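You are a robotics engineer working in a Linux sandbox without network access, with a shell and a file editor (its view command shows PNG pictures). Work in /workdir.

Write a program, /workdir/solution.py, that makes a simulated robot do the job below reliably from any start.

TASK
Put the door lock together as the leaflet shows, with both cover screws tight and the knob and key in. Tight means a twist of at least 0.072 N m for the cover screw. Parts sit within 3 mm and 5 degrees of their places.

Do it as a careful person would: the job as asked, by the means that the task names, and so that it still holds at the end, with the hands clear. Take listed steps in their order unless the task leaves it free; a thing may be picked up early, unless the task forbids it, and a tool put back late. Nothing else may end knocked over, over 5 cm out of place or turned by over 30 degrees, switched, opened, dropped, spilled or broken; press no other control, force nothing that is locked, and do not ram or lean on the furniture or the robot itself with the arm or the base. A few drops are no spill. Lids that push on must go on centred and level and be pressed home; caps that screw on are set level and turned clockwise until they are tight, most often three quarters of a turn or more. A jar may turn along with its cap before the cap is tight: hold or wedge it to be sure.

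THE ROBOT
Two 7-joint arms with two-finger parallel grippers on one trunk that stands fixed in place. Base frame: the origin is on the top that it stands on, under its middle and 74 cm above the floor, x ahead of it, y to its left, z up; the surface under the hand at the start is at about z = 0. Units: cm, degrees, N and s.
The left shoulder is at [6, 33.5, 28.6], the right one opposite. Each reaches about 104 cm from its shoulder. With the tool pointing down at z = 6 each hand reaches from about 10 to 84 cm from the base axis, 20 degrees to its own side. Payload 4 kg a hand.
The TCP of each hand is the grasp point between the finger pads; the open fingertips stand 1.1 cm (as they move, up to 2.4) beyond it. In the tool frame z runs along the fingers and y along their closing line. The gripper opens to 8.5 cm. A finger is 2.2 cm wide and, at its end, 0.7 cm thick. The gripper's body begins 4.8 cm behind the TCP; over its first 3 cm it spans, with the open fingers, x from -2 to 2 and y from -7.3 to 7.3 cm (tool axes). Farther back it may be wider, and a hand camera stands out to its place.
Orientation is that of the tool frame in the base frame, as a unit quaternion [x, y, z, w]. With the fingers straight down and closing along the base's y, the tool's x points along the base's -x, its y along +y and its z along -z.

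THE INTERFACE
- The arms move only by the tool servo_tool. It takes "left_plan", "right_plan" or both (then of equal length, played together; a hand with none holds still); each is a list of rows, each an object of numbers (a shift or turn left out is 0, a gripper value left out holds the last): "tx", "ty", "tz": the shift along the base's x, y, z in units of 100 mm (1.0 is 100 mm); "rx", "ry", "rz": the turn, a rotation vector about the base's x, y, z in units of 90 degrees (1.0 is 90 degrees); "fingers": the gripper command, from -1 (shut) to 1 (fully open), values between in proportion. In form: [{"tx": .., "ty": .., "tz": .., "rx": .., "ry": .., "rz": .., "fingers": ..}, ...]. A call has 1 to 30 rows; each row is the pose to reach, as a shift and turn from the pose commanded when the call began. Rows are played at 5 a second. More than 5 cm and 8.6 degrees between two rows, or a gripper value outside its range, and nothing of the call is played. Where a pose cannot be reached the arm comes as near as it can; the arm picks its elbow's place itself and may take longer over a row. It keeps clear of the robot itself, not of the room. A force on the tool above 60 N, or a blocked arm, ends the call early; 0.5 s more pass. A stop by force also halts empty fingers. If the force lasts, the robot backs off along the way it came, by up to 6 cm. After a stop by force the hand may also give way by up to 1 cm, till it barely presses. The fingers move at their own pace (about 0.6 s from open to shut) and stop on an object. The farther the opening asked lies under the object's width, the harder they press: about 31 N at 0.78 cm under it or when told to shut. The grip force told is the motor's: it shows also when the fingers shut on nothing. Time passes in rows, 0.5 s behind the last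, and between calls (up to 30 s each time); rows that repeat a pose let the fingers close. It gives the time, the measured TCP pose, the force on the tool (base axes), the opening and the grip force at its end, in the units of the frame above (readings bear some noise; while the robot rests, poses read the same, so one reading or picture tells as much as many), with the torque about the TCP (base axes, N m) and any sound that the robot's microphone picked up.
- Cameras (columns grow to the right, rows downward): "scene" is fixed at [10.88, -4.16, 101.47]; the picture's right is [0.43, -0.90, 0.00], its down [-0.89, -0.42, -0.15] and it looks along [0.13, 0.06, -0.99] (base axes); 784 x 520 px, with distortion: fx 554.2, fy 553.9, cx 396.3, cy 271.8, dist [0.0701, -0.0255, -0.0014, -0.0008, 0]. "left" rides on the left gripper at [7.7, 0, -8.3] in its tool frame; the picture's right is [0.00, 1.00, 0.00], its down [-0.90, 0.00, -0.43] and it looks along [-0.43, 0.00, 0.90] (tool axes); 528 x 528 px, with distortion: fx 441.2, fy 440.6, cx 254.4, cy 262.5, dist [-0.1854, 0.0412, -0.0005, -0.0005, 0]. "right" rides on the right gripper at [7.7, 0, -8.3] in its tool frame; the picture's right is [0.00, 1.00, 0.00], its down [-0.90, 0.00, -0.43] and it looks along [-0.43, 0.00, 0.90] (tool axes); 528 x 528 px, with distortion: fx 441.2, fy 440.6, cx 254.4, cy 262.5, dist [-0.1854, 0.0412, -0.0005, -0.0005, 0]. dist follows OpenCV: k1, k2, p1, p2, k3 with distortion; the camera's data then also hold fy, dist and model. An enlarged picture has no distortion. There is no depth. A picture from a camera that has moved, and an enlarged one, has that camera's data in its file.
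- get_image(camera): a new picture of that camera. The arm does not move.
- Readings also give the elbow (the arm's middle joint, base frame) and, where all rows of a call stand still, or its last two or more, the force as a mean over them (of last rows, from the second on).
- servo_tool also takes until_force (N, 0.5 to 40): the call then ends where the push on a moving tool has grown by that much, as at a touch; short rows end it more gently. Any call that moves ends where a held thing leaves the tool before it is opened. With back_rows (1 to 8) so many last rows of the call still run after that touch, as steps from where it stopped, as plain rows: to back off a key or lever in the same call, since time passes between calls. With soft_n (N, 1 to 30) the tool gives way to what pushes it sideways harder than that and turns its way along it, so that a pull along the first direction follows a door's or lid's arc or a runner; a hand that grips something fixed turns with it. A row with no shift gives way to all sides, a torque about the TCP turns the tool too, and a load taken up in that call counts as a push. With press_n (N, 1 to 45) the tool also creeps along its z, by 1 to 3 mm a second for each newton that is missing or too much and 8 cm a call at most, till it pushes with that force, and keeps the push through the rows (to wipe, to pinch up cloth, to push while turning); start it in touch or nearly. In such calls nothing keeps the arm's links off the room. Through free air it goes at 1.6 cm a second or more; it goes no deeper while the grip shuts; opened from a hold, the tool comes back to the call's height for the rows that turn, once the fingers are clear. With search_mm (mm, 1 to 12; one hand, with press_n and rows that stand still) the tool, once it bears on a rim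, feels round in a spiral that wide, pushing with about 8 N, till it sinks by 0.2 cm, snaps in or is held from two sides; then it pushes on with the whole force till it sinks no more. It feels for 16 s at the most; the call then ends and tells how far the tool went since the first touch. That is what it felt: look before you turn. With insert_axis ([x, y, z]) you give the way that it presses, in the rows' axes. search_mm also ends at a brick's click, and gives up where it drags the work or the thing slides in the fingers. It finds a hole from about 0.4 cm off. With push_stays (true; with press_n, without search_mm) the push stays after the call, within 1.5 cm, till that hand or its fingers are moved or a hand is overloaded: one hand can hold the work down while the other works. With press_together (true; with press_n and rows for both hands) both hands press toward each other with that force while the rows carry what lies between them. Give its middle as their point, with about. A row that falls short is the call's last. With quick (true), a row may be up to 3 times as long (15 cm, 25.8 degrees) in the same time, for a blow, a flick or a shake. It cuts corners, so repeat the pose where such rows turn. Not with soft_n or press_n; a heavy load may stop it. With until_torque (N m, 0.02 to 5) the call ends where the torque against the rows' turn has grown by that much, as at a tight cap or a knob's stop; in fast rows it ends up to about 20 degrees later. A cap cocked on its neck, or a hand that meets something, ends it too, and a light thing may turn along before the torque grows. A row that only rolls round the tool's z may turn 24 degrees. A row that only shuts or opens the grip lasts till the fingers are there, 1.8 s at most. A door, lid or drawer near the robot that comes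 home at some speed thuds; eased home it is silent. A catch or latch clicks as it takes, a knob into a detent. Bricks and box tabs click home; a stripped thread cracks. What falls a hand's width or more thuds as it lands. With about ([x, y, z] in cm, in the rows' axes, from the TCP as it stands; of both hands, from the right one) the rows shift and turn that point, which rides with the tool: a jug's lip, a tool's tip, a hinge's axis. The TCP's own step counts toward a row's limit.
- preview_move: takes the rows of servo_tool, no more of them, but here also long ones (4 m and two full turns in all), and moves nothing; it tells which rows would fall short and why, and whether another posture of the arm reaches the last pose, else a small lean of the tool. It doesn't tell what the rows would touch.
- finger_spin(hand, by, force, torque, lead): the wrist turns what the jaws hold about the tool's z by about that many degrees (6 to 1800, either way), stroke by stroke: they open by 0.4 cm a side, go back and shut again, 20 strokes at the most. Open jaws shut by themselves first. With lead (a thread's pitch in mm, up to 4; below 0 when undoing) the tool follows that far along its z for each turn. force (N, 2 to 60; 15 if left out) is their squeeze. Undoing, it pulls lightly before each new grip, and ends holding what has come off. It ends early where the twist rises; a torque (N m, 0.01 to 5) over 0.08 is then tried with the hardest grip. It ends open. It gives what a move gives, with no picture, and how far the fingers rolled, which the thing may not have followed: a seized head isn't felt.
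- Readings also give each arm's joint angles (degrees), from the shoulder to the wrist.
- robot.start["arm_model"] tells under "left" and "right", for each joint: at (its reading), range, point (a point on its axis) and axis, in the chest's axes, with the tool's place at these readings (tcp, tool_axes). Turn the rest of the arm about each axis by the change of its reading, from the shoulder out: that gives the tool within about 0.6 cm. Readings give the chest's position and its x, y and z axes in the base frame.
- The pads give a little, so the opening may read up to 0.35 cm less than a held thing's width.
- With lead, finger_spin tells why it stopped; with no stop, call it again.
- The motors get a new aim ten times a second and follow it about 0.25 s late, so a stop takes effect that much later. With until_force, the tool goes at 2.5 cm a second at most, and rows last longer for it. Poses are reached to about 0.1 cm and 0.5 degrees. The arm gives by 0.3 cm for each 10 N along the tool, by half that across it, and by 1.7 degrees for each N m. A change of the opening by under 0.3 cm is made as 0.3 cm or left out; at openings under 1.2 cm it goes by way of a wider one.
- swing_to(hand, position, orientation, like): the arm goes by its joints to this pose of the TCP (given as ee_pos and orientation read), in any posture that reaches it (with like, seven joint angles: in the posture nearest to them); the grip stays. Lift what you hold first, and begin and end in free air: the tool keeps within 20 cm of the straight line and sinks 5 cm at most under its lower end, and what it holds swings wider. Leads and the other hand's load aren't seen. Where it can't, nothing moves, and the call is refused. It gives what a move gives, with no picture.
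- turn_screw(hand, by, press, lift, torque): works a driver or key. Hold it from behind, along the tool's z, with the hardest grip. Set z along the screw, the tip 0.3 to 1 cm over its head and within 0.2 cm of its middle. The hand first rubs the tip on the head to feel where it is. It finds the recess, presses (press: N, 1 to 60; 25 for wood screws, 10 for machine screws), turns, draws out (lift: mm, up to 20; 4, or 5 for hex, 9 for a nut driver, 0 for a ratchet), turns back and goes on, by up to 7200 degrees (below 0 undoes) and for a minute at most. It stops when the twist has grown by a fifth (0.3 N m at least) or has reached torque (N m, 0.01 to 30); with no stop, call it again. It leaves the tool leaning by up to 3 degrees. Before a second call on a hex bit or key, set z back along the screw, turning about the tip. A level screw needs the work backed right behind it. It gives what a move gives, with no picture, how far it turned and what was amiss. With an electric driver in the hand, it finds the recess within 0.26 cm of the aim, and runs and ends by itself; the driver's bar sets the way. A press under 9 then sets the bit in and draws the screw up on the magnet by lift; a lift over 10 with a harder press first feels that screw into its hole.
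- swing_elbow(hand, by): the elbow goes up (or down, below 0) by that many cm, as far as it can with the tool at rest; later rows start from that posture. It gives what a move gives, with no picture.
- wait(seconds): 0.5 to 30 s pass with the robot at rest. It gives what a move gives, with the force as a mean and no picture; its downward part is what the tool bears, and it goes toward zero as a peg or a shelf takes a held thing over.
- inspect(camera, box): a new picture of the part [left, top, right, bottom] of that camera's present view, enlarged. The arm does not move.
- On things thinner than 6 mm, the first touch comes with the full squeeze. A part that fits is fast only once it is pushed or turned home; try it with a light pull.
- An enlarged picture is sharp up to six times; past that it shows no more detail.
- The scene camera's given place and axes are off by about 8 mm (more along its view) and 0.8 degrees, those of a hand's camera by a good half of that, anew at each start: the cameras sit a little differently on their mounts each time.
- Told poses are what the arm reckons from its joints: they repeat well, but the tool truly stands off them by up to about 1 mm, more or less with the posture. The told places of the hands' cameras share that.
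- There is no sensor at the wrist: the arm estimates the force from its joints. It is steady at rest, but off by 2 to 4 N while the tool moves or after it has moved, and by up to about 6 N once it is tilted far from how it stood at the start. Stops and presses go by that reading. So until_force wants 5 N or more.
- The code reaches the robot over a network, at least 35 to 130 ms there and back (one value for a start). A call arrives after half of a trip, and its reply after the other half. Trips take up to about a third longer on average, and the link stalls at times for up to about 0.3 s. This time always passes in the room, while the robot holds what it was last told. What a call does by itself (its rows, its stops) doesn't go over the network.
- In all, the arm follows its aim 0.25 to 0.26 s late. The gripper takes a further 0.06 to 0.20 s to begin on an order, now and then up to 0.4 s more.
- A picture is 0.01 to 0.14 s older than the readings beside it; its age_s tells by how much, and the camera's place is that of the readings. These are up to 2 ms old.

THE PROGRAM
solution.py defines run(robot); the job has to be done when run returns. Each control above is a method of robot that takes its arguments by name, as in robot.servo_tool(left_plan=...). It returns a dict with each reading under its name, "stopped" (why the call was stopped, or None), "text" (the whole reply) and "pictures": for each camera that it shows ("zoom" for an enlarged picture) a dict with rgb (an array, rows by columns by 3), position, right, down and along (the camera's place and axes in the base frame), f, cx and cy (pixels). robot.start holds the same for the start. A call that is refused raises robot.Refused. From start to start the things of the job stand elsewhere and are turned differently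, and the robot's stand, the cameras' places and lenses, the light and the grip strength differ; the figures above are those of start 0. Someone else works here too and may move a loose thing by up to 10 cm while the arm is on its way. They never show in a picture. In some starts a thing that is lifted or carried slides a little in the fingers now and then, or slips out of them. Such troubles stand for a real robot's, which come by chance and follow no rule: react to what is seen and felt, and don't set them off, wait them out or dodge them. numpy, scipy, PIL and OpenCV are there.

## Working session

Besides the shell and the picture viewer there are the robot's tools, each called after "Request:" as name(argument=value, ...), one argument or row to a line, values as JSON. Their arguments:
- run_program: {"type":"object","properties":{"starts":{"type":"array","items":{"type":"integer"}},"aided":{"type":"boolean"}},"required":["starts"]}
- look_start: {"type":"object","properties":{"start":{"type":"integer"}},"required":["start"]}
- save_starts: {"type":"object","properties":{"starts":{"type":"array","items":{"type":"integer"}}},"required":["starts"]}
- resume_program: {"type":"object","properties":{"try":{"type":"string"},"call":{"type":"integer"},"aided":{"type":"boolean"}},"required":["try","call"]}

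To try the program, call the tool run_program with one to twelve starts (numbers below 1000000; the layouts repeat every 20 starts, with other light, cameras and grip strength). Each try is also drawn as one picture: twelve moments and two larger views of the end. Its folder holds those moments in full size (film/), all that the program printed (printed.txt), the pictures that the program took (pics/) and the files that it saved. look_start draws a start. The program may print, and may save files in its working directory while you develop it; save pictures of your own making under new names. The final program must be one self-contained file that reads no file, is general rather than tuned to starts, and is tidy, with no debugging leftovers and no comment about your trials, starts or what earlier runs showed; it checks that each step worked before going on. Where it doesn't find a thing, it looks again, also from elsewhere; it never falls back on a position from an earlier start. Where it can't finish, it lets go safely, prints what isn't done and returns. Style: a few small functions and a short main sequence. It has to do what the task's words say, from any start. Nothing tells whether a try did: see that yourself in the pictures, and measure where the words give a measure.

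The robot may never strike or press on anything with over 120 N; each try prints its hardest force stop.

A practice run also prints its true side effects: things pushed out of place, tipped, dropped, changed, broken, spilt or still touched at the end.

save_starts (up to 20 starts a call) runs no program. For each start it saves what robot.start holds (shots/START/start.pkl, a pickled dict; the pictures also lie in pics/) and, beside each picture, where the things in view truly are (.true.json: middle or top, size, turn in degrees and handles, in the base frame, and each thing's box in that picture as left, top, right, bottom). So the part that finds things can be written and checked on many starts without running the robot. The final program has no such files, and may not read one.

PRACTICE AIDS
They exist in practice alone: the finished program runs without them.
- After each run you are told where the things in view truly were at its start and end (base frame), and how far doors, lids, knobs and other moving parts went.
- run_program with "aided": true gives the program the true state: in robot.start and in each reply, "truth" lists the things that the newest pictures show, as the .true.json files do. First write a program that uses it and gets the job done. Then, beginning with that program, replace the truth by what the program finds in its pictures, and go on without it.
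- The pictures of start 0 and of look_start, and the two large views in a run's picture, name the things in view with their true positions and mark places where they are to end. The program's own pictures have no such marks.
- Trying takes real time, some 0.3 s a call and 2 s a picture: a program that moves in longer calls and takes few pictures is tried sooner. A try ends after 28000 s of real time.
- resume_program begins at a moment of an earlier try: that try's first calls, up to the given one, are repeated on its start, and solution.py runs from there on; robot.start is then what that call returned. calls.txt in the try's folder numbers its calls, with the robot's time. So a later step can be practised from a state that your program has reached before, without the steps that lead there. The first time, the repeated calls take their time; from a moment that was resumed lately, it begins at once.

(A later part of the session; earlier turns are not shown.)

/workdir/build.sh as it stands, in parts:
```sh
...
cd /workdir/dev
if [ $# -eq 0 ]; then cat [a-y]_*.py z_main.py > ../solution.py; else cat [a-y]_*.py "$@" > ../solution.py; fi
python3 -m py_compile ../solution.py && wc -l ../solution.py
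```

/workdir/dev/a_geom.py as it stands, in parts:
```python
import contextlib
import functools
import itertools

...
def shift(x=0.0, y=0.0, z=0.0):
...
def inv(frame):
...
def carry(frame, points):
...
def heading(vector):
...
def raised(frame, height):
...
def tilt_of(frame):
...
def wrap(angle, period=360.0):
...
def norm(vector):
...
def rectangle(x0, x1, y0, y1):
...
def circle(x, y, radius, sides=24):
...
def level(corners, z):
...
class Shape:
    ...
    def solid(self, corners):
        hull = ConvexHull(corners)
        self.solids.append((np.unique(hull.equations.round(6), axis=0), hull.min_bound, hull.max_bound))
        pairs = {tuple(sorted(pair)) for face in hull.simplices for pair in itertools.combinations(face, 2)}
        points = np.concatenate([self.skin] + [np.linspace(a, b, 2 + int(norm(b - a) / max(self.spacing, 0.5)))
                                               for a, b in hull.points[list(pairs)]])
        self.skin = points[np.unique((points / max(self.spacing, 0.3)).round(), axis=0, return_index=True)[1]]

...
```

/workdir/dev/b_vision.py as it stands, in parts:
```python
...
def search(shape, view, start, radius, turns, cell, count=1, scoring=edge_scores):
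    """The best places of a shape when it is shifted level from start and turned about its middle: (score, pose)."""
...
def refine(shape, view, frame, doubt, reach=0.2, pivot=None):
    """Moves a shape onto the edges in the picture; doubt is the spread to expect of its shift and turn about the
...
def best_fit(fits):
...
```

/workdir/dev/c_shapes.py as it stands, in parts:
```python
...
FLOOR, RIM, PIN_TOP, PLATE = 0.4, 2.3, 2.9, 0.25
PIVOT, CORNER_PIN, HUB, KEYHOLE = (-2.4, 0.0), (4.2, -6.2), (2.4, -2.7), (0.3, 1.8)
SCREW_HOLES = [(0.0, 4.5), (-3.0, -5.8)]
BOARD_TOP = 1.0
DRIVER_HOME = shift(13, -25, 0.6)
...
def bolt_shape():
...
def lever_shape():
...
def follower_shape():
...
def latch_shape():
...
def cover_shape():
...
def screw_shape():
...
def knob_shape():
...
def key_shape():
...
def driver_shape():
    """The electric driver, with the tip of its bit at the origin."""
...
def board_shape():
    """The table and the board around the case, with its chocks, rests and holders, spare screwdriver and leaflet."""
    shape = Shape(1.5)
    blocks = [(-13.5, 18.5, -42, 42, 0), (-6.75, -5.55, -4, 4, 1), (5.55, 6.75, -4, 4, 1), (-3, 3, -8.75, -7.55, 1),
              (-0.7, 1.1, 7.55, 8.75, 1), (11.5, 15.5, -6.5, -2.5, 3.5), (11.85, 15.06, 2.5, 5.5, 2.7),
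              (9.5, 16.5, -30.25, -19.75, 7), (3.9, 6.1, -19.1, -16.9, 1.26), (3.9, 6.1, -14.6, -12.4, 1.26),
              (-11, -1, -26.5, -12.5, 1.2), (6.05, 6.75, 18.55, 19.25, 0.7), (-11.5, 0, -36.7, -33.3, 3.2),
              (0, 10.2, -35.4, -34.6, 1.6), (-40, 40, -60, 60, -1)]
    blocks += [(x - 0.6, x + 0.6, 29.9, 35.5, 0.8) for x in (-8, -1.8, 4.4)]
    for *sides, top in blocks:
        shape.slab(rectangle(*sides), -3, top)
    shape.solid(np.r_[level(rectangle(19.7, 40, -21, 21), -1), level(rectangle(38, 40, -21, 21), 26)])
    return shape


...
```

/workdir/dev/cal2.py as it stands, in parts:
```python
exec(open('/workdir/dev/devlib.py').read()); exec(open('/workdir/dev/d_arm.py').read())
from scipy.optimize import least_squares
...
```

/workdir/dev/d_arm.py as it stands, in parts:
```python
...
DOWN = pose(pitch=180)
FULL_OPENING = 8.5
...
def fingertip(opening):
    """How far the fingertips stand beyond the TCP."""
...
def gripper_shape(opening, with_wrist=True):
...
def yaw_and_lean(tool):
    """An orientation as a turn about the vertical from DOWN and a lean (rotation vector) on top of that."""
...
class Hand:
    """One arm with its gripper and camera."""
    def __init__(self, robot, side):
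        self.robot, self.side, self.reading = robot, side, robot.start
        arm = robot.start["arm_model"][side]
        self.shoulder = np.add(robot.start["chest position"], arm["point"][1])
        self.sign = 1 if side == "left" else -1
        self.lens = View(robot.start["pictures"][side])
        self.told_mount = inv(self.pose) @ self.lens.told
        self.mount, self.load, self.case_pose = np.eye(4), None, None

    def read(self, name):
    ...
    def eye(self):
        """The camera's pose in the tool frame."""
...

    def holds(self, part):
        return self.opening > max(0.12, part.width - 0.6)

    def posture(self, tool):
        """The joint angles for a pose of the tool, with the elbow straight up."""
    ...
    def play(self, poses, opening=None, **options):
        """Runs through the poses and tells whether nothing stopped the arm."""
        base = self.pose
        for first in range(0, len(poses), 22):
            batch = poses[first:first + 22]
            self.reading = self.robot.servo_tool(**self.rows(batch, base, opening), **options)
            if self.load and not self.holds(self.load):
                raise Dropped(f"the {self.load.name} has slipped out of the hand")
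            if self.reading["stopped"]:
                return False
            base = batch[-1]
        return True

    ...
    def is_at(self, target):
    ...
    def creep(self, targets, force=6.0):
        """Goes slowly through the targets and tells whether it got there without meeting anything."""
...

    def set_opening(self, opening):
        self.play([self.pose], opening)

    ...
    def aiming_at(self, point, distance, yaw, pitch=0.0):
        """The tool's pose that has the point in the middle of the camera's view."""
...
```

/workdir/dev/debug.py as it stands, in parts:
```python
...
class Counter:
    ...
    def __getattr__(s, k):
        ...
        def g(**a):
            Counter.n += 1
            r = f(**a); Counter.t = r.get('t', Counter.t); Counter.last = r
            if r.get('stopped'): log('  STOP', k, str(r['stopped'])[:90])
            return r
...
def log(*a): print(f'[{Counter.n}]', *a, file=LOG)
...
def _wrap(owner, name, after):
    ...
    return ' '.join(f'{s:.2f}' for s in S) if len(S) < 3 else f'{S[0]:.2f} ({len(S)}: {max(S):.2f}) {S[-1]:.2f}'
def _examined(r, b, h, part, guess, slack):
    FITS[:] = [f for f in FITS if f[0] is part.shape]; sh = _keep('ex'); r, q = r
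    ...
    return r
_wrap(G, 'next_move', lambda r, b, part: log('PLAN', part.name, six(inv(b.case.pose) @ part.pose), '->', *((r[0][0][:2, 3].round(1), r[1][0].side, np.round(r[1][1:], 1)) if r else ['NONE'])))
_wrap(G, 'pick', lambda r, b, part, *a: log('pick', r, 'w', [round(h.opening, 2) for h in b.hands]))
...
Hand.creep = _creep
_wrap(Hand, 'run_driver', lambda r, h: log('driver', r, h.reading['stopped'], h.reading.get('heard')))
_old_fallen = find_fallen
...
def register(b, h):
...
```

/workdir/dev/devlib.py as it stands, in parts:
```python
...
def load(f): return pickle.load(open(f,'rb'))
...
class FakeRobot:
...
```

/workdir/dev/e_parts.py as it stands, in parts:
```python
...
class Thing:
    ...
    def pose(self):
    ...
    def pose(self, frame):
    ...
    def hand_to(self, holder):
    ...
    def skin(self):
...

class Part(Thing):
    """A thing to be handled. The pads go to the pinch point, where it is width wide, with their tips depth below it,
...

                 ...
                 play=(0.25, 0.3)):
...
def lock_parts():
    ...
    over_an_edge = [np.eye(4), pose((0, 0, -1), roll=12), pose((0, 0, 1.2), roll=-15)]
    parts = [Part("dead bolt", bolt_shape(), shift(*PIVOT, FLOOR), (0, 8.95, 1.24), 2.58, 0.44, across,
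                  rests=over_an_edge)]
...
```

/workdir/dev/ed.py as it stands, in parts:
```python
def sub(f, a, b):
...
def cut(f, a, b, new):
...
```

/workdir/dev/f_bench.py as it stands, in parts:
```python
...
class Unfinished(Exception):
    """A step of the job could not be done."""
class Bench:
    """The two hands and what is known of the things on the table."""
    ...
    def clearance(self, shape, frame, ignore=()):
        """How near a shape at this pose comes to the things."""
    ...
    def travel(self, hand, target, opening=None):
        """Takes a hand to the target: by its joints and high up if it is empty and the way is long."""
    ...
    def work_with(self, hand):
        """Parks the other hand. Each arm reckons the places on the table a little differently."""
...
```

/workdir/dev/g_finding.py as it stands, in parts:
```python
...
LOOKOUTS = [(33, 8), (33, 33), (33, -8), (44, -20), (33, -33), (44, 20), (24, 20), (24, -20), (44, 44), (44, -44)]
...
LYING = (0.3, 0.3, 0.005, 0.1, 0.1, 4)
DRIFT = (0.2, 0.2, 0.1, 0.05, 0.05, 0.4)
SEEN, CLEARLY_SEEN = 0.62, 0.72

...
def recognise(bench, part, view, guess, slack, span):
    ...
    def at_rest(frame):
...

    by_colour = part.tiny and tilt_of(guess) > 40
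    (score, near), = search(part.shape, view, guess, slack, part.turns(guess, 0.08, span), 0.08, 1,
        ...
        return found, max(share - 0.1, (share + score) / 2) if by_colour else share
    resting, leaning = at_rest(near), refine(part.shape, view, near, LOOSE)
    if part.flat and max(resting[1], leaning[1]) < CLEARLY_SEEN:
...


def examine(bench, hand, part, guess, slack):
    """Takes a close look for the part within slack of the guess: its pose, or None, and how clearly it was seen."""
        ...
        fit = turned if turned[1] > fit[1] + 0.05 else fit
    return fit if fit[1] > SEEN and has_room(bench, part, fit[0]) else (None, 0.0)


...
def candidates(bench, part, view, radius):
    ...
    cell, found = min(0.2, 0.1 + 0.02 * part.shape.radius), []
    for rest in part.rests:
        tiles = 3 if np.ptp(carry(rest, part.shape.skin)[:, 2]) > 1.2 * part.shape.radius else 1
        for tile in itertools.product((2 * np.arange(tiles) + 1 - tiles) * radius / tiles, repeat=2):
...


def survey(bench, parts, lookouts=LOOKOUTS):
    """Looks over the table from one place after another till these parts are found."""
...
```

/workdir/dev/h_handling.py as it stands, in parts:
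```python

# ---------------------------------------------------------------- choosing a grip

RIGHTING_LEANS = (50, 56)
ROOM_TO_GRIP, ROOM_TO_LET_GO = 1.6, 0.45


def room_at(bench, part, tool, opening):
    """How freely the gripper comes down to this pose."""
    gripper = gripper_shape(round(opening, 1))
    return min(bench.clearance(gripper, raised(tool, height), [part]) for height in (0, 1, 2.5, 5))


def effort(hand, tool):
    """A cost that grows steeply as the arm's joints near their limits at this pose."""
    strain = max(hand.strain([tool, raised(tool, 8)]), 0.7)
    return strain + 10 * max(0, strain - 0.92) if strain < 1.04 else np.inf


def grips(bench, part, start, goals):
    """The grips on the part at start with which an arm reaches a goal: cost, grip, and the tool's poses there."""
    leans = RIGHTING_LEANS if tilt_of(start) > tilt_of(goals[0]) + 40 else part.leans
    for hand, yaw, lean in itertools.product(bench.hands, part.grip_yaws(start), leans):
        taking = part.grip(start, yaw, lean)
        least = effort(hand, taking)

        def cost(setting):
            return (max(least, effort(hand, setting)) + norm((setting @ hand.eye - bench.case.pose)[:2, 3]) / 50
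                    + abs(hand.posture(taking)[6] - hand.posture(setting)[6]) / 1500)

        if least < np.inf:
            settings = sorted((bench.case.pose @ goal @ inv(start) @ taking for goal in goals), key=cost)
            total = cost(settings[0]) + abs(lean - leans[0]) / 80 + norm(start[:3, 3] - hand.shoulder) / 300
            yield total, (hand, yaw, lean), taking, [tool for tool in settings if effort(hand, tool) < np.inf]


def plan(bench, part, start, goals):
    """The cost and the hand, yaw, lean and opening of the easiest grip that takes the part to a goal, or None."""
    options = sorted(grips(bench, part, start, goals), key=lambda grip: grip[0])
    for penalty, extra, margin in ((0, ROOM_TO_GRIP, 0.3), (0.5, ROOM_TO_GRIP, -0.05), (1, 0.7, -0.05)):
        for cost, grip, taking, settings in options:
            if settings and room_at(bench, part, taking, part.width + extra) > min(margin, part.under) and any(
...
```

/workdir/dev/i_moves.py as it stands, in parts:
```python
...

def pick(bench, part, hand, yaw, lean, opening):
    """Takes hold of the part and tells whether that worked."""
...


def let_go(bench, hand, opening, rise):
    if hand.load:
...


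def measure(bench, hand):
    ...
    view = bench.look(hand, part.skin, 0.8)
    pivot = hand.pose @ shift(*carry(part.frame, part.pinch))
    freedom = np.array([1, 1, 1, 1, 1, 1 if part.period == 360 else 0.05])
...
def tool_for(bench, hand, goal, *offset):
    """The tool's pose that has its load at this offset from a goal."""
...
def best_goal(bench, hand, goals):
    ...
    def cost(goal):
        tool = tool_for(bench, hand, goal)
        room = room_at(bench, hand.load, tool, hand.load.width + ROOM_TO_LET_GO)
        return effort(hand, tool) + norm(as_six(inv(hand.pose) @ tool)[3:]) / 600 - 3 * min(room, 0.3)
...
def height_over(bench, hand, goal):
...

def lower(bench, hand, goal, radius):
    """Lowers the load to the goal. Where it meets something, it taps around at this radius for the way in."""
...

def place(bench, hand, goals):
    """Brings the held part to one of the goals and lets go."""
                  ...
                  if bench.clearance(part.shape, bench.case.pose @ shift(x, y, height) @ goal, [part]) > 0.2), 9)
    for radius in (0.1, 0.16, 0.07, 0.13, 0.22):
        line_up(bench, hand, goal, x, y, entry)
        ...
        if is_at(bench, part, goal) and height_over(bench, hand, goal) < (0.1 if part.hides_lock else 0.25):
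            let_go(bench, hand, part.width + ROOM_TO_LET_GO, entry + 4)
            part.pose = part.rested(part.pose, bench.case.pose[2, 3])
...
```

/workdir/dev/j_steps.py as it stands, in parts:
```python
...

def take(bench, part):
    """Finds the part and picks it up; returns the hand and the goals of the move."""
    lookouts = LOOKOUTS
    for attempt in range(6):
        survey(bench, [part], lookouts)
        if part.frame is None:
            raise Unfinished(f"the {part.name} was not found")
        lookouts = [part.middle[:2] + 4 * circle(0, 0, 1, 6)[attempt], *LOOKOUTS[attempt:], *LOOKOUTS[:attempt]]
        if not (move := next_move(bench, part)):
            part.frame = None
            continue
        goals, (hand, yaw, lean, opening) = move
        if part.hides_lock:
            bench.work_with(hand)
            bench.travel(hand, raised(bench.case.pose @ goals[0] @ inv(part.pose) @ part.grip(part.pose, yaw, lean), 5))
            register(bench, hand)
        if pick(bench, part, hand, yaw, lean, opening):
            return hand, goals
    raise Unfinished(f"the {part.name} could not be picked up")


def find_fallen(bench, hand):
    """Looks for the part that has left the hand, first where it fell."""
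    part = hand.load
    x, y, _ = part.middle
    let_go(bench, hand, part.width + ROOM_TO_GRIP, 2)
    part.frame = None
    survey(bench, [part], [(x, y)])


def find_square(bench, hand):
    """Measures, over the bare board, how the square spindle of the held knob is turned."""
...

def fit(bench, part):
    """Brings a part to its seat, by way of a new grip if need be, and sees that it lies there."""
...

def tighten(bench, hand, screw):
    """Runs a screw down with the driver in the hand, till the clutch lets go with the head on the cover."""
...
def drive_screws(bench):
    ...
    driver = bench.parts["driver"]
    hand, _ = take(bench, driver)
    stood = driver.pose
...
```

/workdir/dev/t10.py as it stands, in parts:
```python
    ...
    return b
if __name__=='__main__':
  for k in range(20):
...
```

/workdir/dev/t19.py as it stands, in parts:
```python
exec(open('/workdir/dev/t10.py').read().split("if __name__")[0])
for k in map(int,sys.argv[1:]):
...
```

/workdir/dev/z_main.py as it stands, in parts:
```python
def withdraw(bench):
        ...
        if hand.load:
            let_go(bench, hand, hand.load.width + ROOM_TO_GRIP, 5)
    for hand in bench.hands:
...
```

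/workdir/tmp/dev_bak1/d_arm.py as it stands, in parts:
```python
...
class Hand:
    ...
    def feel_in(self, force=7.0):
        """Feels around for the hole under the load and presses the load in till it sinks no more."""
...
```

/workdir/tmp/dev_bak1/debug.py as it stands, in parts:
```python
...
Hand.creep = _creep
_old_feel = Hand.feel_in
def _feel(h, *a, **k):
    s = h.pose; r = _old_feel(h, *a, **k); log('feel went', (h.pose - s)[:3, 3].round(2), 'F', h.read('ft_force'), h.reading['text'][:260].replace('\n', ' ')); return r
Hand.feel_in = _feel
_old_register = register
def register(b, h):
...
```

```bash
cd /workdir; rm -rf tmp/dev_bak2; cp -r dev tmp/dev_bak2; python3 - <<'EOF'
exec(open('/workdir/dev/ed.py').read())
sub('a_geom.py','import contextlib\n','import contextlib\nimport dataclasses\n')
sub('a_geom.py','(points / max(self.spacing, 0.3)).round()','(points / np.clip(self.spacing, 0.3, 0.5)).round()')
sub('c_shapes.py','(6.05, 6.75, 18.55, 19.25, 0.7)','(6.1, 6.9, 18.6, 19.4, 0.7)')
sub('c_shapes.py','rectangle(19.7, 40, -21, 21), -1), level(rectangle(38, 40, -21, 21)','rectangle(19.7, 40, -23, 23), -1), level(rectangle(38, 40, -23, 23)')
sub('d_arm.py','self.mount, self.load, self.case_pose = np.eye(4), None, None','self.mount, self.case_pose, self.load, self.hold = np.eye(4), None, None, None')
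sub('d_arm.py','''    def holds(self, part):
        return self.opening > max(0.12, part.width - 0.6)

''','')
sub('d_arm.py','if self.load and not self.holds(self.load):','if self.load and not self.hold.fits(self.opening):')
sub('d_arm.py','''    def set_opening(''','''    def feel_in(self):
        """Feels around for the way in under the load, and presses the load down till it sinks no more."""
        self.play([self.pose] * 3, press_n=8, search_mm=2, insert_axis=[0.0, 0.0, -1.0])

    def set_opening(''')
cut('e_parts.py','class Part(Thing)',None,'''@dataclasses.dataclass
class Hold:
    """A way to grip a part. The pads go to the pinch point, where it is width wide, with their tips depth below it,
    at one of the yaws from its x axis or, if the hold is for a part that lies on its side, from its z axis. For a low
    hold the fingertips feel for the ground. A rough hold serves only to move the part to a better place."""
    pinch: tuple
    width: float
    depth: float
    yaws: tuple = (90, 270)
    leans: tuple = (0, 10, -10, 20, -20, 30, -30)
    on_side: bool = False
    low: bool = False
    rough: bool = False
    misses: int = 0

    def fits(self, opening):
        return opening > 0.12 and (self.rough or -0.6 < opening - self.width < 0.3)

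    def headings(self, frame):
        return heading(frame[:, 2 if self.on_side else 0]) + np.array(self.yaws)

    def tool(self, frame, yaw, lean):
        """The tool's pose on the part lying at frame, at the possible yaw nearest to the given one."""
        yaw = min(self.headings(frame), key=lambda other: abs(wrap(other - yaw)))
        if self.on_side:
            base = pose(carry(frame, self.pinch), yaw)
        else:
            base = frame @ pose(self.pinch, yaw - heading(frame[:, 0]))
        sin, cos = np.sin(np.radians(abs(lean))), np.cos(np.radians(lean))
        from_corner = min(1.1, self.depth / (sin + cos if self.low and lean else max(2.5 * sin, 0.01)))
        from_tip = (self.depth - from_corner * sin) / cos
        return base @ pose(pitch=lean) @ DOWN @ shift(np.sign(lean) * (1.1 - from_corner), 0,
                                                      from_tip - fingertip(self.width))


def on_its_side(frame):
    return tilt_of(frame) > 40


class Part(Thing):
    """A thing to be handled. It looks the same after a turn by period. seat is its place in the lock and home its
    holder (both in the case's frame); rests are the ways it may lie on the board, the usual one first. It is let go
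    drop above its seat, comes there through the offsets in way_in, and may be off by play (level, in height)."""

    def __init__(self, name, shape, seat, holds, period=360, home=None, rests=(np.eye(4),), drop=0.0, way_in=(),
                 play=(0.25, 0.3)):
        super().__init__(name, shape)
        self.seat, self.holds, self.period, self.home, self.rests = seat, holds, period, home, rests
        self.drop, self.way_in, self.play = drop, way_in, play
        self.tiny, self.flat = shape.radius < 1.3, np.ptp(shape.skin[:, 2]) < shape.radius
        self.hides_lock = self.flat and shape.radius > 8
        self.fringe = self.fringe if self.flat else 0.35

    def goals(self):
        """The poses (case frame) in which it may be let go over its seat."""
        return [self.seat @ pose((0, 0, self.drop), turn) for turn in range(0, 360, self.period)]

    def turns(self, frame, cell, span=360):
        """Level turns, close enough together for a search in cells of this size."""
        span = min(span, 360 if on_its_side(frame) else self.period)
        radius = norm(((self.shape.skin - self.shape.middle) @ frame[:3, :3].T)[:, :2]).max()
        return np.linspace(-span / 2, span / 2, 1 + 2 * int(np.ceil(np.radians(span) * radius / (4 * cell))))

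    def rested(self, frame, level):
        """The nearest pose in which the part lies on the board (at this level) or the table, or in its places."""
        middle, poses = carry(frame, self.shape.middle), []
        places = [*self.rests, *(raised(rest, -BOARD_TOP) for rest in self.rests), self.seat]
        for place in places if self.home is None else places + [self.home]:
            turned = pose(yaw=yaw_and_lean(frame @ inv(place) @ DOWN)[0]) @ place
            poses.append(shift(*(middle - carry(turned, self.shape.middle))[:2], level) @ turned)
        return min(poses, key=lambda other: norm(carry(other - frame, self.shape.skin)).max())


def lock_parts():
    """The parts in the leaflet's order, and the driver."""
    all_round, along = range(0, 360, 20), (0, 180)
    on_side = functools.partial(Hold, yaws=along, on_side=True)
    parts = [Part("dead bolt", bolt_shape(), shift(*PIVOT, FLOOR),
                  [Hold((0, 8.95, 1.24), 2.58, 0.44),
                   *(Hold((0, y, 0.15), 1.98, 0.14, leans=[0], low=True, rough=True) for y in (4.9, 0.8))])]
    parts += [Part(f"lever {n}", lever_shape(), shift(*PIVOT, FLOOR + 0.1 + 0.3 * n),
                   [Hold((0, 2.3, 0.15), 2.2, 0.3), Hold((0, 2.3, 0.15), 2.2, 0.14, leans=[0], low=True)],
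                   home=shift(x, 31.05, 0.8), drop=0.3) for n, x in enumerate((4.4, -1.8, -8), 1)]
    parts += [Part("follower", follower_shape(), shift(*HUB, 0.05), [Hold((0, 0, 1.7), 1.8, 0.5, all_round)]),
              Part("latch", latch_shape(), shift(HUB[0], -1.96, FLOOR),
                   [Hold((0, 3.65, 0.62), 0.68, 0.35), Hold((0, 0.8, 0.7), 3.72, 0.35, rough=True),
                    Hold((0, 8.8, 1.2), 1.7, 0.6, rough=True)],
                   way_in=[(0.15, -0.8, 1.5), (0.05, -0.1, 1.5), (0, 0, 1.4)]),
              Part("cover", cover_shape(), shift(z=RIM),
                   [Hold((*HUB, 0.85), 2.58, 0.45, (heading(HUB) + 90, heading(HUB) + 270))],
                   home=shift(-6, -19.5, 1.2))]
    parts += [Part(f"screw {n}", screw_shape(), shift(*hole, 1.2),
                   [on_side((0, 0, 1.96), 0.9, 0.43, low=True),
                    on_side((0, 0, 1.96), 1.2, 0.43, yaws=(25, 155, 205, 335), low=True, rough=True),
                    on_side((0, 0, 1.1), 2.2, 0.33, yaws=(70, 90, 110, 250, 270, 290), low=True, rough=True)],
                   period=20, rests=[pose((0, 0, 0.21), pitch=82.7)], drop=0.85, play=(0.3, 0.9))
              for n, hole in enumerate(SCREW_HOLES, 1)]
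    parts += [Part("knob", knob_shape(), shift(*HUB, 0.45), [Hold((0, 0, 6), 4.8, 1.4, all_round)], period=90,
                   home=shift(13.5, -4.5, 0.3)),
              Part("key", key_shape(), shift(*KEYHOLE, 0.05), [Hold((0, 0, 6.05), 0.42, 1.0, along)],
                   home=shift(13.7, 4, 0.2)),
              Part("driver", driver_shape(), DRIVER_HOME, [Hold((0, 0, 20.2), 4.2, 1.7, [180], leans=[0])],
                   home=DRIVER_HOME)]
    return {part.name: part for part in parts}
''')
open('/workdir/dev/h_handling.py','w').write('''

# ---------------------------------------------------------------- choosing a grip

RIGHTING_LEANS = (50, 56)
ROOM_TO_GRIP, ROOM_TO_LET_GO = 1.6, 0.45


@dataclasses.dataclass
class Move:
    """A way to take a part and bring it to a goal (case frame)."""
    cost: float
    hand: Hand
    hold: Hold
    yaw: float
    lean: float
    goal: np.ndarray = None
    opening: float = FULL_OPENING

    def tool(self, frame):
        return self.hold.tool(frame, self.yaw, self.lean)


def room_at(bench, part, hold, tool, opening):
    """How freely the gripper comes down to this pose."""
    gripper = gripper_shape(round(opening, 1))
    return min(bench.clearance(gripper, raised(tool, height), [part]) for height in (0.35 * hold.low, 1, 2.5, 5))


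def effort(hand, tool):
    """A cost that grows steeply as the arm's joints near their limits at this pose."""
    strain = max(hand.strain([tool, raised(tool, 8)]), 0.7)
    return strain + 10 * max(0, strain - 0.92) if strain < 1.04 else np.inf


def moves(bench, part, start, goals, aside):
    """The moves from start to one of the goals (cost, pose) that the arms can reach, with the tool's two poses."""
    for hold, hand in itertools.product(part.holds, bench.hands):
        if hold.on_side != on_its_side(start) or hold.rough and not aside:
            continue
        leans = RIGHTING_LEANS if tilt_of(start) > tilt_of(goals[0][1]) + 40 else hold.leans
        for yaw, lean in itertools.product(hold.headings(start), leans):
            taking = hold.tool(start, yaw, lean)
            least = effort(hand, taking)
            fixed = (abs(lean - leans[0]) / 80 + norm(start[:3, 3] - hand.shoulder) / 300
                     + 0.3 * (hold.rough + hold.low) + hold.misses)
            for onward, goal in goals if least < np.inf else []:
                setting = bench.case.pose @ goal @ inv(start) @ taking
                cost = (max(least, effort(hand, setting)) + norm((setting @ hand.eye - bench.case.pose)[:2, 3]) / 50
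                        + abs(hand.posture(taking)[6] - hand.posture(setting)[6]) / 1500)
                if cost < np.inf:
                    yield Move(fixed + cost + onward, hand, hold, yaw, lean, goal), taking, setting


def plan(bench, part, start, goals, aside=False):
    """The easiest move of the part from start to one of the goals for which the gripper has room, or None."""
    options = sorted(moves(bench, part, start, goals, aside), key=lambda option: option[0].cost)
    for penalty, extra, margin in ((0, ROOM_TO_GRIP, 0.3), (0.3, 0.9, 0.2), (0.6, 0.9, 0.05), (1, 0.6, -0.05)):
        cramped = set()
        for move, taking, setting in options:
            width = move.hold.width
            if id(taking) in cramped or room_at(bench, part, move.hold, taking, width + extra) < margin:
                cramped.add(id(taking))
            elif room_at(bench, part, move.hold, setting, width + ROOM_TO_LET_GO) > min(margin, 0.05):
                return dataclasses.replace(move, cost=move.cost + penalty, opening=width + extra)
    return None


def free_places(bench, part, rest):
    """Poses (case frame) in which the part could be laid, in this rest, on the open side of the board."""
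    places = [pose((x, y, 0), yaw) @ shift(*-carry(rest, part.shape.middle)[:2]) @ rest
              for x, y, yaw in itertools.product((-4, 4), (14, 22), range(0, 360, 45))]
    return [place for place in places
            if bench.clearance(part.shape, bench.case.pose @ place, [part, bench.board]) > 1.5]


def next_move(bench, part):
    """The part's next move: to its seat, or else to a place that allows a better grip. None if there is none."""
    goals = [(0, goal) for goal in part.goals()]
    direct = plan(bench, part, part.pose, goals)
    if direct and direct.hold.misses < 2:
        return direct
    present = min(part.rests, key=lambda rest: norm(rest[2, :3] - part.pose[2, :3]))
    for rest in (part.rests[0], present):
        onward = [(plan(bench, part, bench.case.pose @ place, goals, rest is not part.rests[0]), place)
                  for place in free_places(bench, part, rest)]
        goals = [(move.cost, place) for move, place in onward if move] or goals
        if detour := plan(bench, part, part.pose, goals, aside=True):
            return detour
    return direct
''')
cut('i_moves.py','def pick(','def let_go(','''def pick(bench, part, move):
    """Takes hold of the part and tells whether that worked."""
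    hand, hold, grip = move.hand, move.hold, move.tool(part.pose)
    clear = part.skin[:, 2].max() - carry(grip, gripper_shape(round(move.opening, 1)).skin)[:, 2].min() + 0.8
    bench.travel(hand, raised(grip, clear + 5), move.opening)
    for slack in (2.0, 0.5):
        before = part.middle
        part.pose, _ = examine(bench, hand, part, part.pose, slack, GLIMPSED)
        if part.frame is None or norm(part.middle - before) > 1.2:
            return False
        grip = move.tool(part.pose)
        hand.move(raised(grip, clear), step=1.5)
    if any(hand.creep([raised(grip, -0.3 * hold.low)]) is None or hand.pose[2, 3] < grip[2, 3] + 0.2 for _ in range(2)):
        hand.set_opening(0)
        if hold.fits(hand.opening):
            hand.load, hand.hold = part, hold
            part.hand_to(hand)
            part.frame = shift(y=-carry(part.frame, hold.pinch)[1]) @ part.frame
            return True
    hold.misses += 1
    let_go(bench, hand, move.opening, clear)
    return False


''')
sub('i_moves.py','''    if any(hand.creep([raised(grip, -0.3 * hold.low)]) is None or hand.pose[2, 3] < grip[2, 3] + 0.2 for _ in range(2)):
''','''    if reach_down(hand, grip, 0.3 * hold.low):
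''')
sub('i_moves.py','def pick(','''def reach_down(hand, grip, beyond):
    """Lowers the open fingers to the grip, or up to beyond it, and tells whether they got there."""
    for _ in range(2):
        hand.creep([raised(grip, -beyond)])
        if hand.pose[2, 3] < grip[2, 3] + 0.2:
            return True
    return False


def pick(''')
sub('i_moves.py','carry(part.frame, part.pinch))','carry(part.frame, hand.hold.pinch))')
sub('i_moves.py','room_at(bench, hand.load, tool, hand.load.width + ROOM_TO_LET_GO)','room_at(bench, hand.load, hand.hold, tool, hand.opening + ROOM_TO_LET_GO)')
sub('i_moves.py','let_go(bench, hand, part.width + ROOM_TO_LET_GO, entry + 4)','let_go(bench, hand, hand.hold.width + ROOM_TO_LET_GO, entry + 4)')
cut('i_moves.py','def lower(','def place(','''def tap_around(bench, hand, goal, radius):
    """Taps the load down at spots around the goal till it goes in."""
    centre = np.zeros(2)
    for tap in [centre, *circle(0, 0, radius, 7)[[0, 3, 6, 2, 5, 1, 4]]]:
        height, spot = height_over(bench, hand, goal), centre + tap
        if height < 0.08:
            break
        hand.creep([tool_for(bench, hand, goal, *spot, height + 0.3)], force=10)
        hand.creep([tool_for(bench, hand, goal, *spot, -0.15)])
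        if height_over(bench, hand, goal) < height - 0.15:
            centre = spot


def lower(bench, hand, goal, radius):
    """Lowers the load to the goal, and searches within radius for the way in where it meets something."""
    hand.creep([tool_for(bench, hand, goal, *offset) for offset in [*hand.load.way_in, (0, 0, -0.1)]])
    if not hand.load.hides_lock:
        return tap_around(bench, hand, goal, radius)
    for _ in range(3):
        if height_over(bench, hand, goal) > 0.03:
            hand.feel_in()


def set_down(bench, hand, goal):
    """Lays the held part on the board."""
    bench.travel(hand, tool_for(bench, hand, goal, 0, 0, 1.5))
    hand.creep([tool_for(bench, hand, goal, 0, 0, -0.05)])
    for hold in hand.load.holds:
        hold.misses = 0
    let_go(bench, hand, hand.opening + ROOM_TO_GRIP, 6)


''')
sub('i_moves.py','(0.1, 0.16, 0.07, 0.13, 0.22)','(0.12, 0.18, 0.09, 0.15, 0.24)')
cut('j_steps.py','def take(','def find_square','''def take(bench, part):
    """Finds the part and picks it up; returns the move that it is picked up for."""
    lookouts = LOOKOUTS
    for attempt in range(7):
        survey(bench, [part], lookouts)
        if part.frame is None:
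            raise Unfinished(f"the {part.name} was not found")
        lookouts = [part.middle[:2] + circle(0, 0, 4, 7)[attempt], *LOOKOUTS[attempt:], *LOOKOUTS[:attempt]]
        if not (move := next_move(bench, part)):
            part.frame = None
            continue
        bench.work_with(move.hand)
        if part.hides_lock:
            bench.travel(move.hand, raised(bench.case.pose @ move.goal @ inv(part.pose) @ move.tool(part.pose), 5))
            register(bench, move.hand)
        if pick(bench, part, move):
            return move
    raise Unfinished(f"the {part.name} could not be picked up")


def find_fallen(bench, hand):
    """Looks for the part that has left the hand, first where it fell."""
    part = hand.load
    x, y, _ = part.middle
    let_go(bench, hand, hand.hold.width + ROOM_TO_GRIP, 2)
    part.frame = None
    survey(bench, [part], [(x, y)])


''')
cut('j_steps.py','def fit(','def tighten','''def lies_in_seat(bench, hand, part):
    """Looks whether the part lies where it was let go; if it does not seem to, looks again from above."""
    expected = part.frame
    for second_look in (False, True):
        if second_look:
            bench.travel(hand, hand.aiming_at(carry(bench.case.pose @ expected, part.shape.middle), 21,
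                                              yaw_and_lean(hand.pose)[0], 10), FULL_OPENING)
        register(bench, hand)
        part.pose, _ = examine(bench, hand, part, bench.case.pose @ expected, 0.5)
        if part.frame is not None and is_at(bench, part, part.seat):
            return True
    return False


def fit(bench, part):
    """Brings a part to its seat, by way of a new grip if need be, and sees that it lies there."""
    for _ in range(8):
        move = take(bench, part)
        try:
            if norm((move.goal - part.seat)[:2, 3]) > 1:
                set_down(bench, move.hand, move.goal)
                continue
            if part.name == "knob":
                find_square(bench, move.hand)
            place(bench, move.hand, part.goals())
        except Dropped:
            find_fallen(bench, move.hand)
            continue
        if lies_in_seat(bench, move.hand, part):
            return
    raise Unfinished(f"the {part.name} could not be fitted")


''')
sub('j_steps.py','hand, _ = take(bench, driver)','hand = take(bench, driver).hand')
sub('z_main.py','hand.load.width + ROOM_TO_GRIP','hand.opening + ROOM_TO_GRIP')
sub('g_finding.py','SEEN, CLEARLY_SEEN = 0.62, 0.72','STANDING = (0.08, 0.08, 0.4, 2, 2, 0.1)\nGLIMPSED, SEEN, CLEARLY_SEEN = 0.53, 0.62, 0.72')
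cut('g_finding.py','    by_colour = part.tiny','    resting, leaning =','''    if part.tiny and not on_its_side(guess):
        return best_fit(refine(part.shape, view, raised(guess, z), STANDING, 0.15) for z in (0, 0.2, 0.4, 0.6))
    (score, near), = search(part.shape, view, guess, slack, part.turns(guess, 0.08, span), 0.08, 1,
                            colour_scores if part.tiny else edge_scores)
    if part.tiny:
        (_, near), = search(part.shape, view, near, 0.4, range(-6, 7, 3), 0.03)
        found, share = refine(part.shape, view, near, LYING, 0.08)
        return found, max(share - 0.1, (share + score) / 2)
''')
sub('g_finding.py','def examine(bench, hand, part, guess, slack):','def examine(bench, hand, part, guess, slack, enough=SEEN):')
sub('g_finding.py','return fit if fit[1] > SEEN and','return fit if fit[1] > enough and')
sub('g_finding.py','''    for rest in part.rests:
''','''    over_an_edge = [pose((0, 0, -1), roll=12), pose((0, 0, 1.2), roll=-15)] if part.name == "dead bolt" else []
    for rest in [*part.rests, *over_an_edge]:
''')
sub('debug.py','def _examined(r, b, h, part, guess, slack):','def _examined(r, b, h, part, guess, *a):')
sub('debug.py',"*((r[0][0][:2, 3].round(1), r[1][0].side, np.round(r[1][1:], 1)) if r else ['NONE'])","*((r.goal[:2, 3].round(1), r.hand.side, 'hold', [id(x) for x in part.holds].index(id(r.hold)), np.round([r.yaw, r.lean, r.opening, r.cost], 1)) if r else ['NONE'])")
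sub('debug.py',"            r = f(**a); Counter.t","            try: r = f(**a)\n            except s.Refused as e: log('  REFUSED', k, str(e)[:150]); raise\n            Counter.t")
sub('debug.py',"_wrap(Hand, 'run_driver'","""_old_feel = Hand.feel_in
def _feel(h):
    s = h.pose; _old_feel(h); log('feel went', (h.pose - s)[:3, 3].round(2), 'F', h.read('ft_force'))
Hand.feel_in = _feel
_wrap(Hand, 'run_driver'""")
EOF
cat > dev/t24.py <<'EOF'
exec(open('/workdir/dev/t10.py').read().split("if __name__")[0])
def restore(f):
    st=load(f); r=FakeRobot(0); r.start=st['start']; b=Bench(r); by={**{t.name:t for t in b.things},None:None}
    for t in b.things: t.frame,t.holder=st['things'][t.name][0],by[st['things'][t.name][1]]
    return b
def show(b,n,tag=''):
    p=b.parts[n]; t=time.time(); m=next_move(b,p)
    print(tag,n,(inv(b.case.pose)@p.pose)[:2,3].round(1),m and (m.goal[:2,3].round(1),m.hand.side,[id(x) for x in p.holds].index(id(m.hold)),np.round([m.yaw,m.lean,m.opening,m.cost],1)),round(time.time()-t,1))
if __name__=='__main__':
    b=restore('runs/030_start2/state_cover.pkl'); show(b,'screw 1'); show(b,'screw 2')
    b=restore('runs/030_start5/state_screw1.pkl'); show(b,'screw 2')
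    b=restore('runs/030_start7/state_follower.pkl'); show(b,'latch')
    b=restore('runs/030_start4/state_findingtheparts.pkl'); show(b,'dead bolt'); b.parts['dead bolt'].frame=pose((-16.58,6.75,-1.05),125); show(b,'dead bolt')
    for n in list(b.parts)[1:]: show(b,n); b.parts[n].frame=b.parts[n].seat
EOF
python3 dev/t24.py
```

```text
 screw 1 [ 12.8 -10.5] (array([ 5.1, 22. ]), 'left', 2, array([250.3,   0. ,   3.8,   4.7])) 3.7
 screw 2 [12. 16.] (array([ 5.1, 22. ]), 'left', 2, array([379.3,   0. ,   3.8,   4.7])) 3.9
 screw 2 [ 15.6 -15.7] (array([ 4.8, 13.2]), 'right', 1, array([-103.8,  -10. ,    2.1,    4.3])) 15.1
 latch [ 5.4 15.3] (array([ 2.4, -2. ]), 'left', 0, array([37.8, 10. ,  1.6,  1.9])) 1.8
 dead bolt [-12.1  10.1] (array([-2.4,  0. ]), 'left', 0, array([214.4, -30. ,   4.2,   1.3])) 0.2
 dead bolt [-16.6   6.7] (array([ 6.9, 24.9]), 'left', 0, array([394.8, -30. ,   3.5,   3.1])) 7.6
 lever 1 [ 4.4 31. ] (array([-2.4,  0. ]), 'left', 0, array([89.8,  0. ,  3.8,  1.2])) 0.1
 lever 2 [-1.8 31. ] (array([-2.4,  0. ]), 'right', 0, array([269.8,   0. ,   3.8,   1.2])) 0.1
 lever 3 [-8. 31.] (array([-2.4,  0. ]), 'right', 0, array([269.8,   0. ,   3.8,   1.2])) 0.1
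 follower [ 6.5 38.2] (array([ 2.4, -2.7]), 'right', 0, array([274.3,   0. ,   3.4,   1.2])) 0.2
 latch [11.3 20.4] (array([ 2.4, -2. ]), 'left', 0, array([80.5,  0. ,  1.6,  1.3])) 1.0
 cover [ -6.  -19.5] (array([0., 0.]), 'left', 0, array([41.4, 10. ,  4.2,  1.2])) 0.1
 screw 1 [ 16.1 -10.2] (array([ 4.8, 13.2]), 'right', 2, array([137.4,   0. ,   3.8,   4.1])) 6.9
 screw 2 [  6.5 -25.2] (array([-5.1, 22. ]), 'left', 2, array([ -4.6, -30. ,   3.1,   5.2])) 9.0
 knob [13.6 -4.6] (array([ 2.4, -2.7]), 'right', 0, array([ 91.8, -10. ,   6.4,   1.2])) 1.9
 key [13.7  4. ] (array([0.3, 1.8]), 'left', 0, array([179.8,   0. ,   2. ,   1.1])) 0.1
 driver [ 13. -25.] (array([ 13., -25.]), 'right', 0, array([179.8,   0. ,   5.8,   1.5])) 0.1
```

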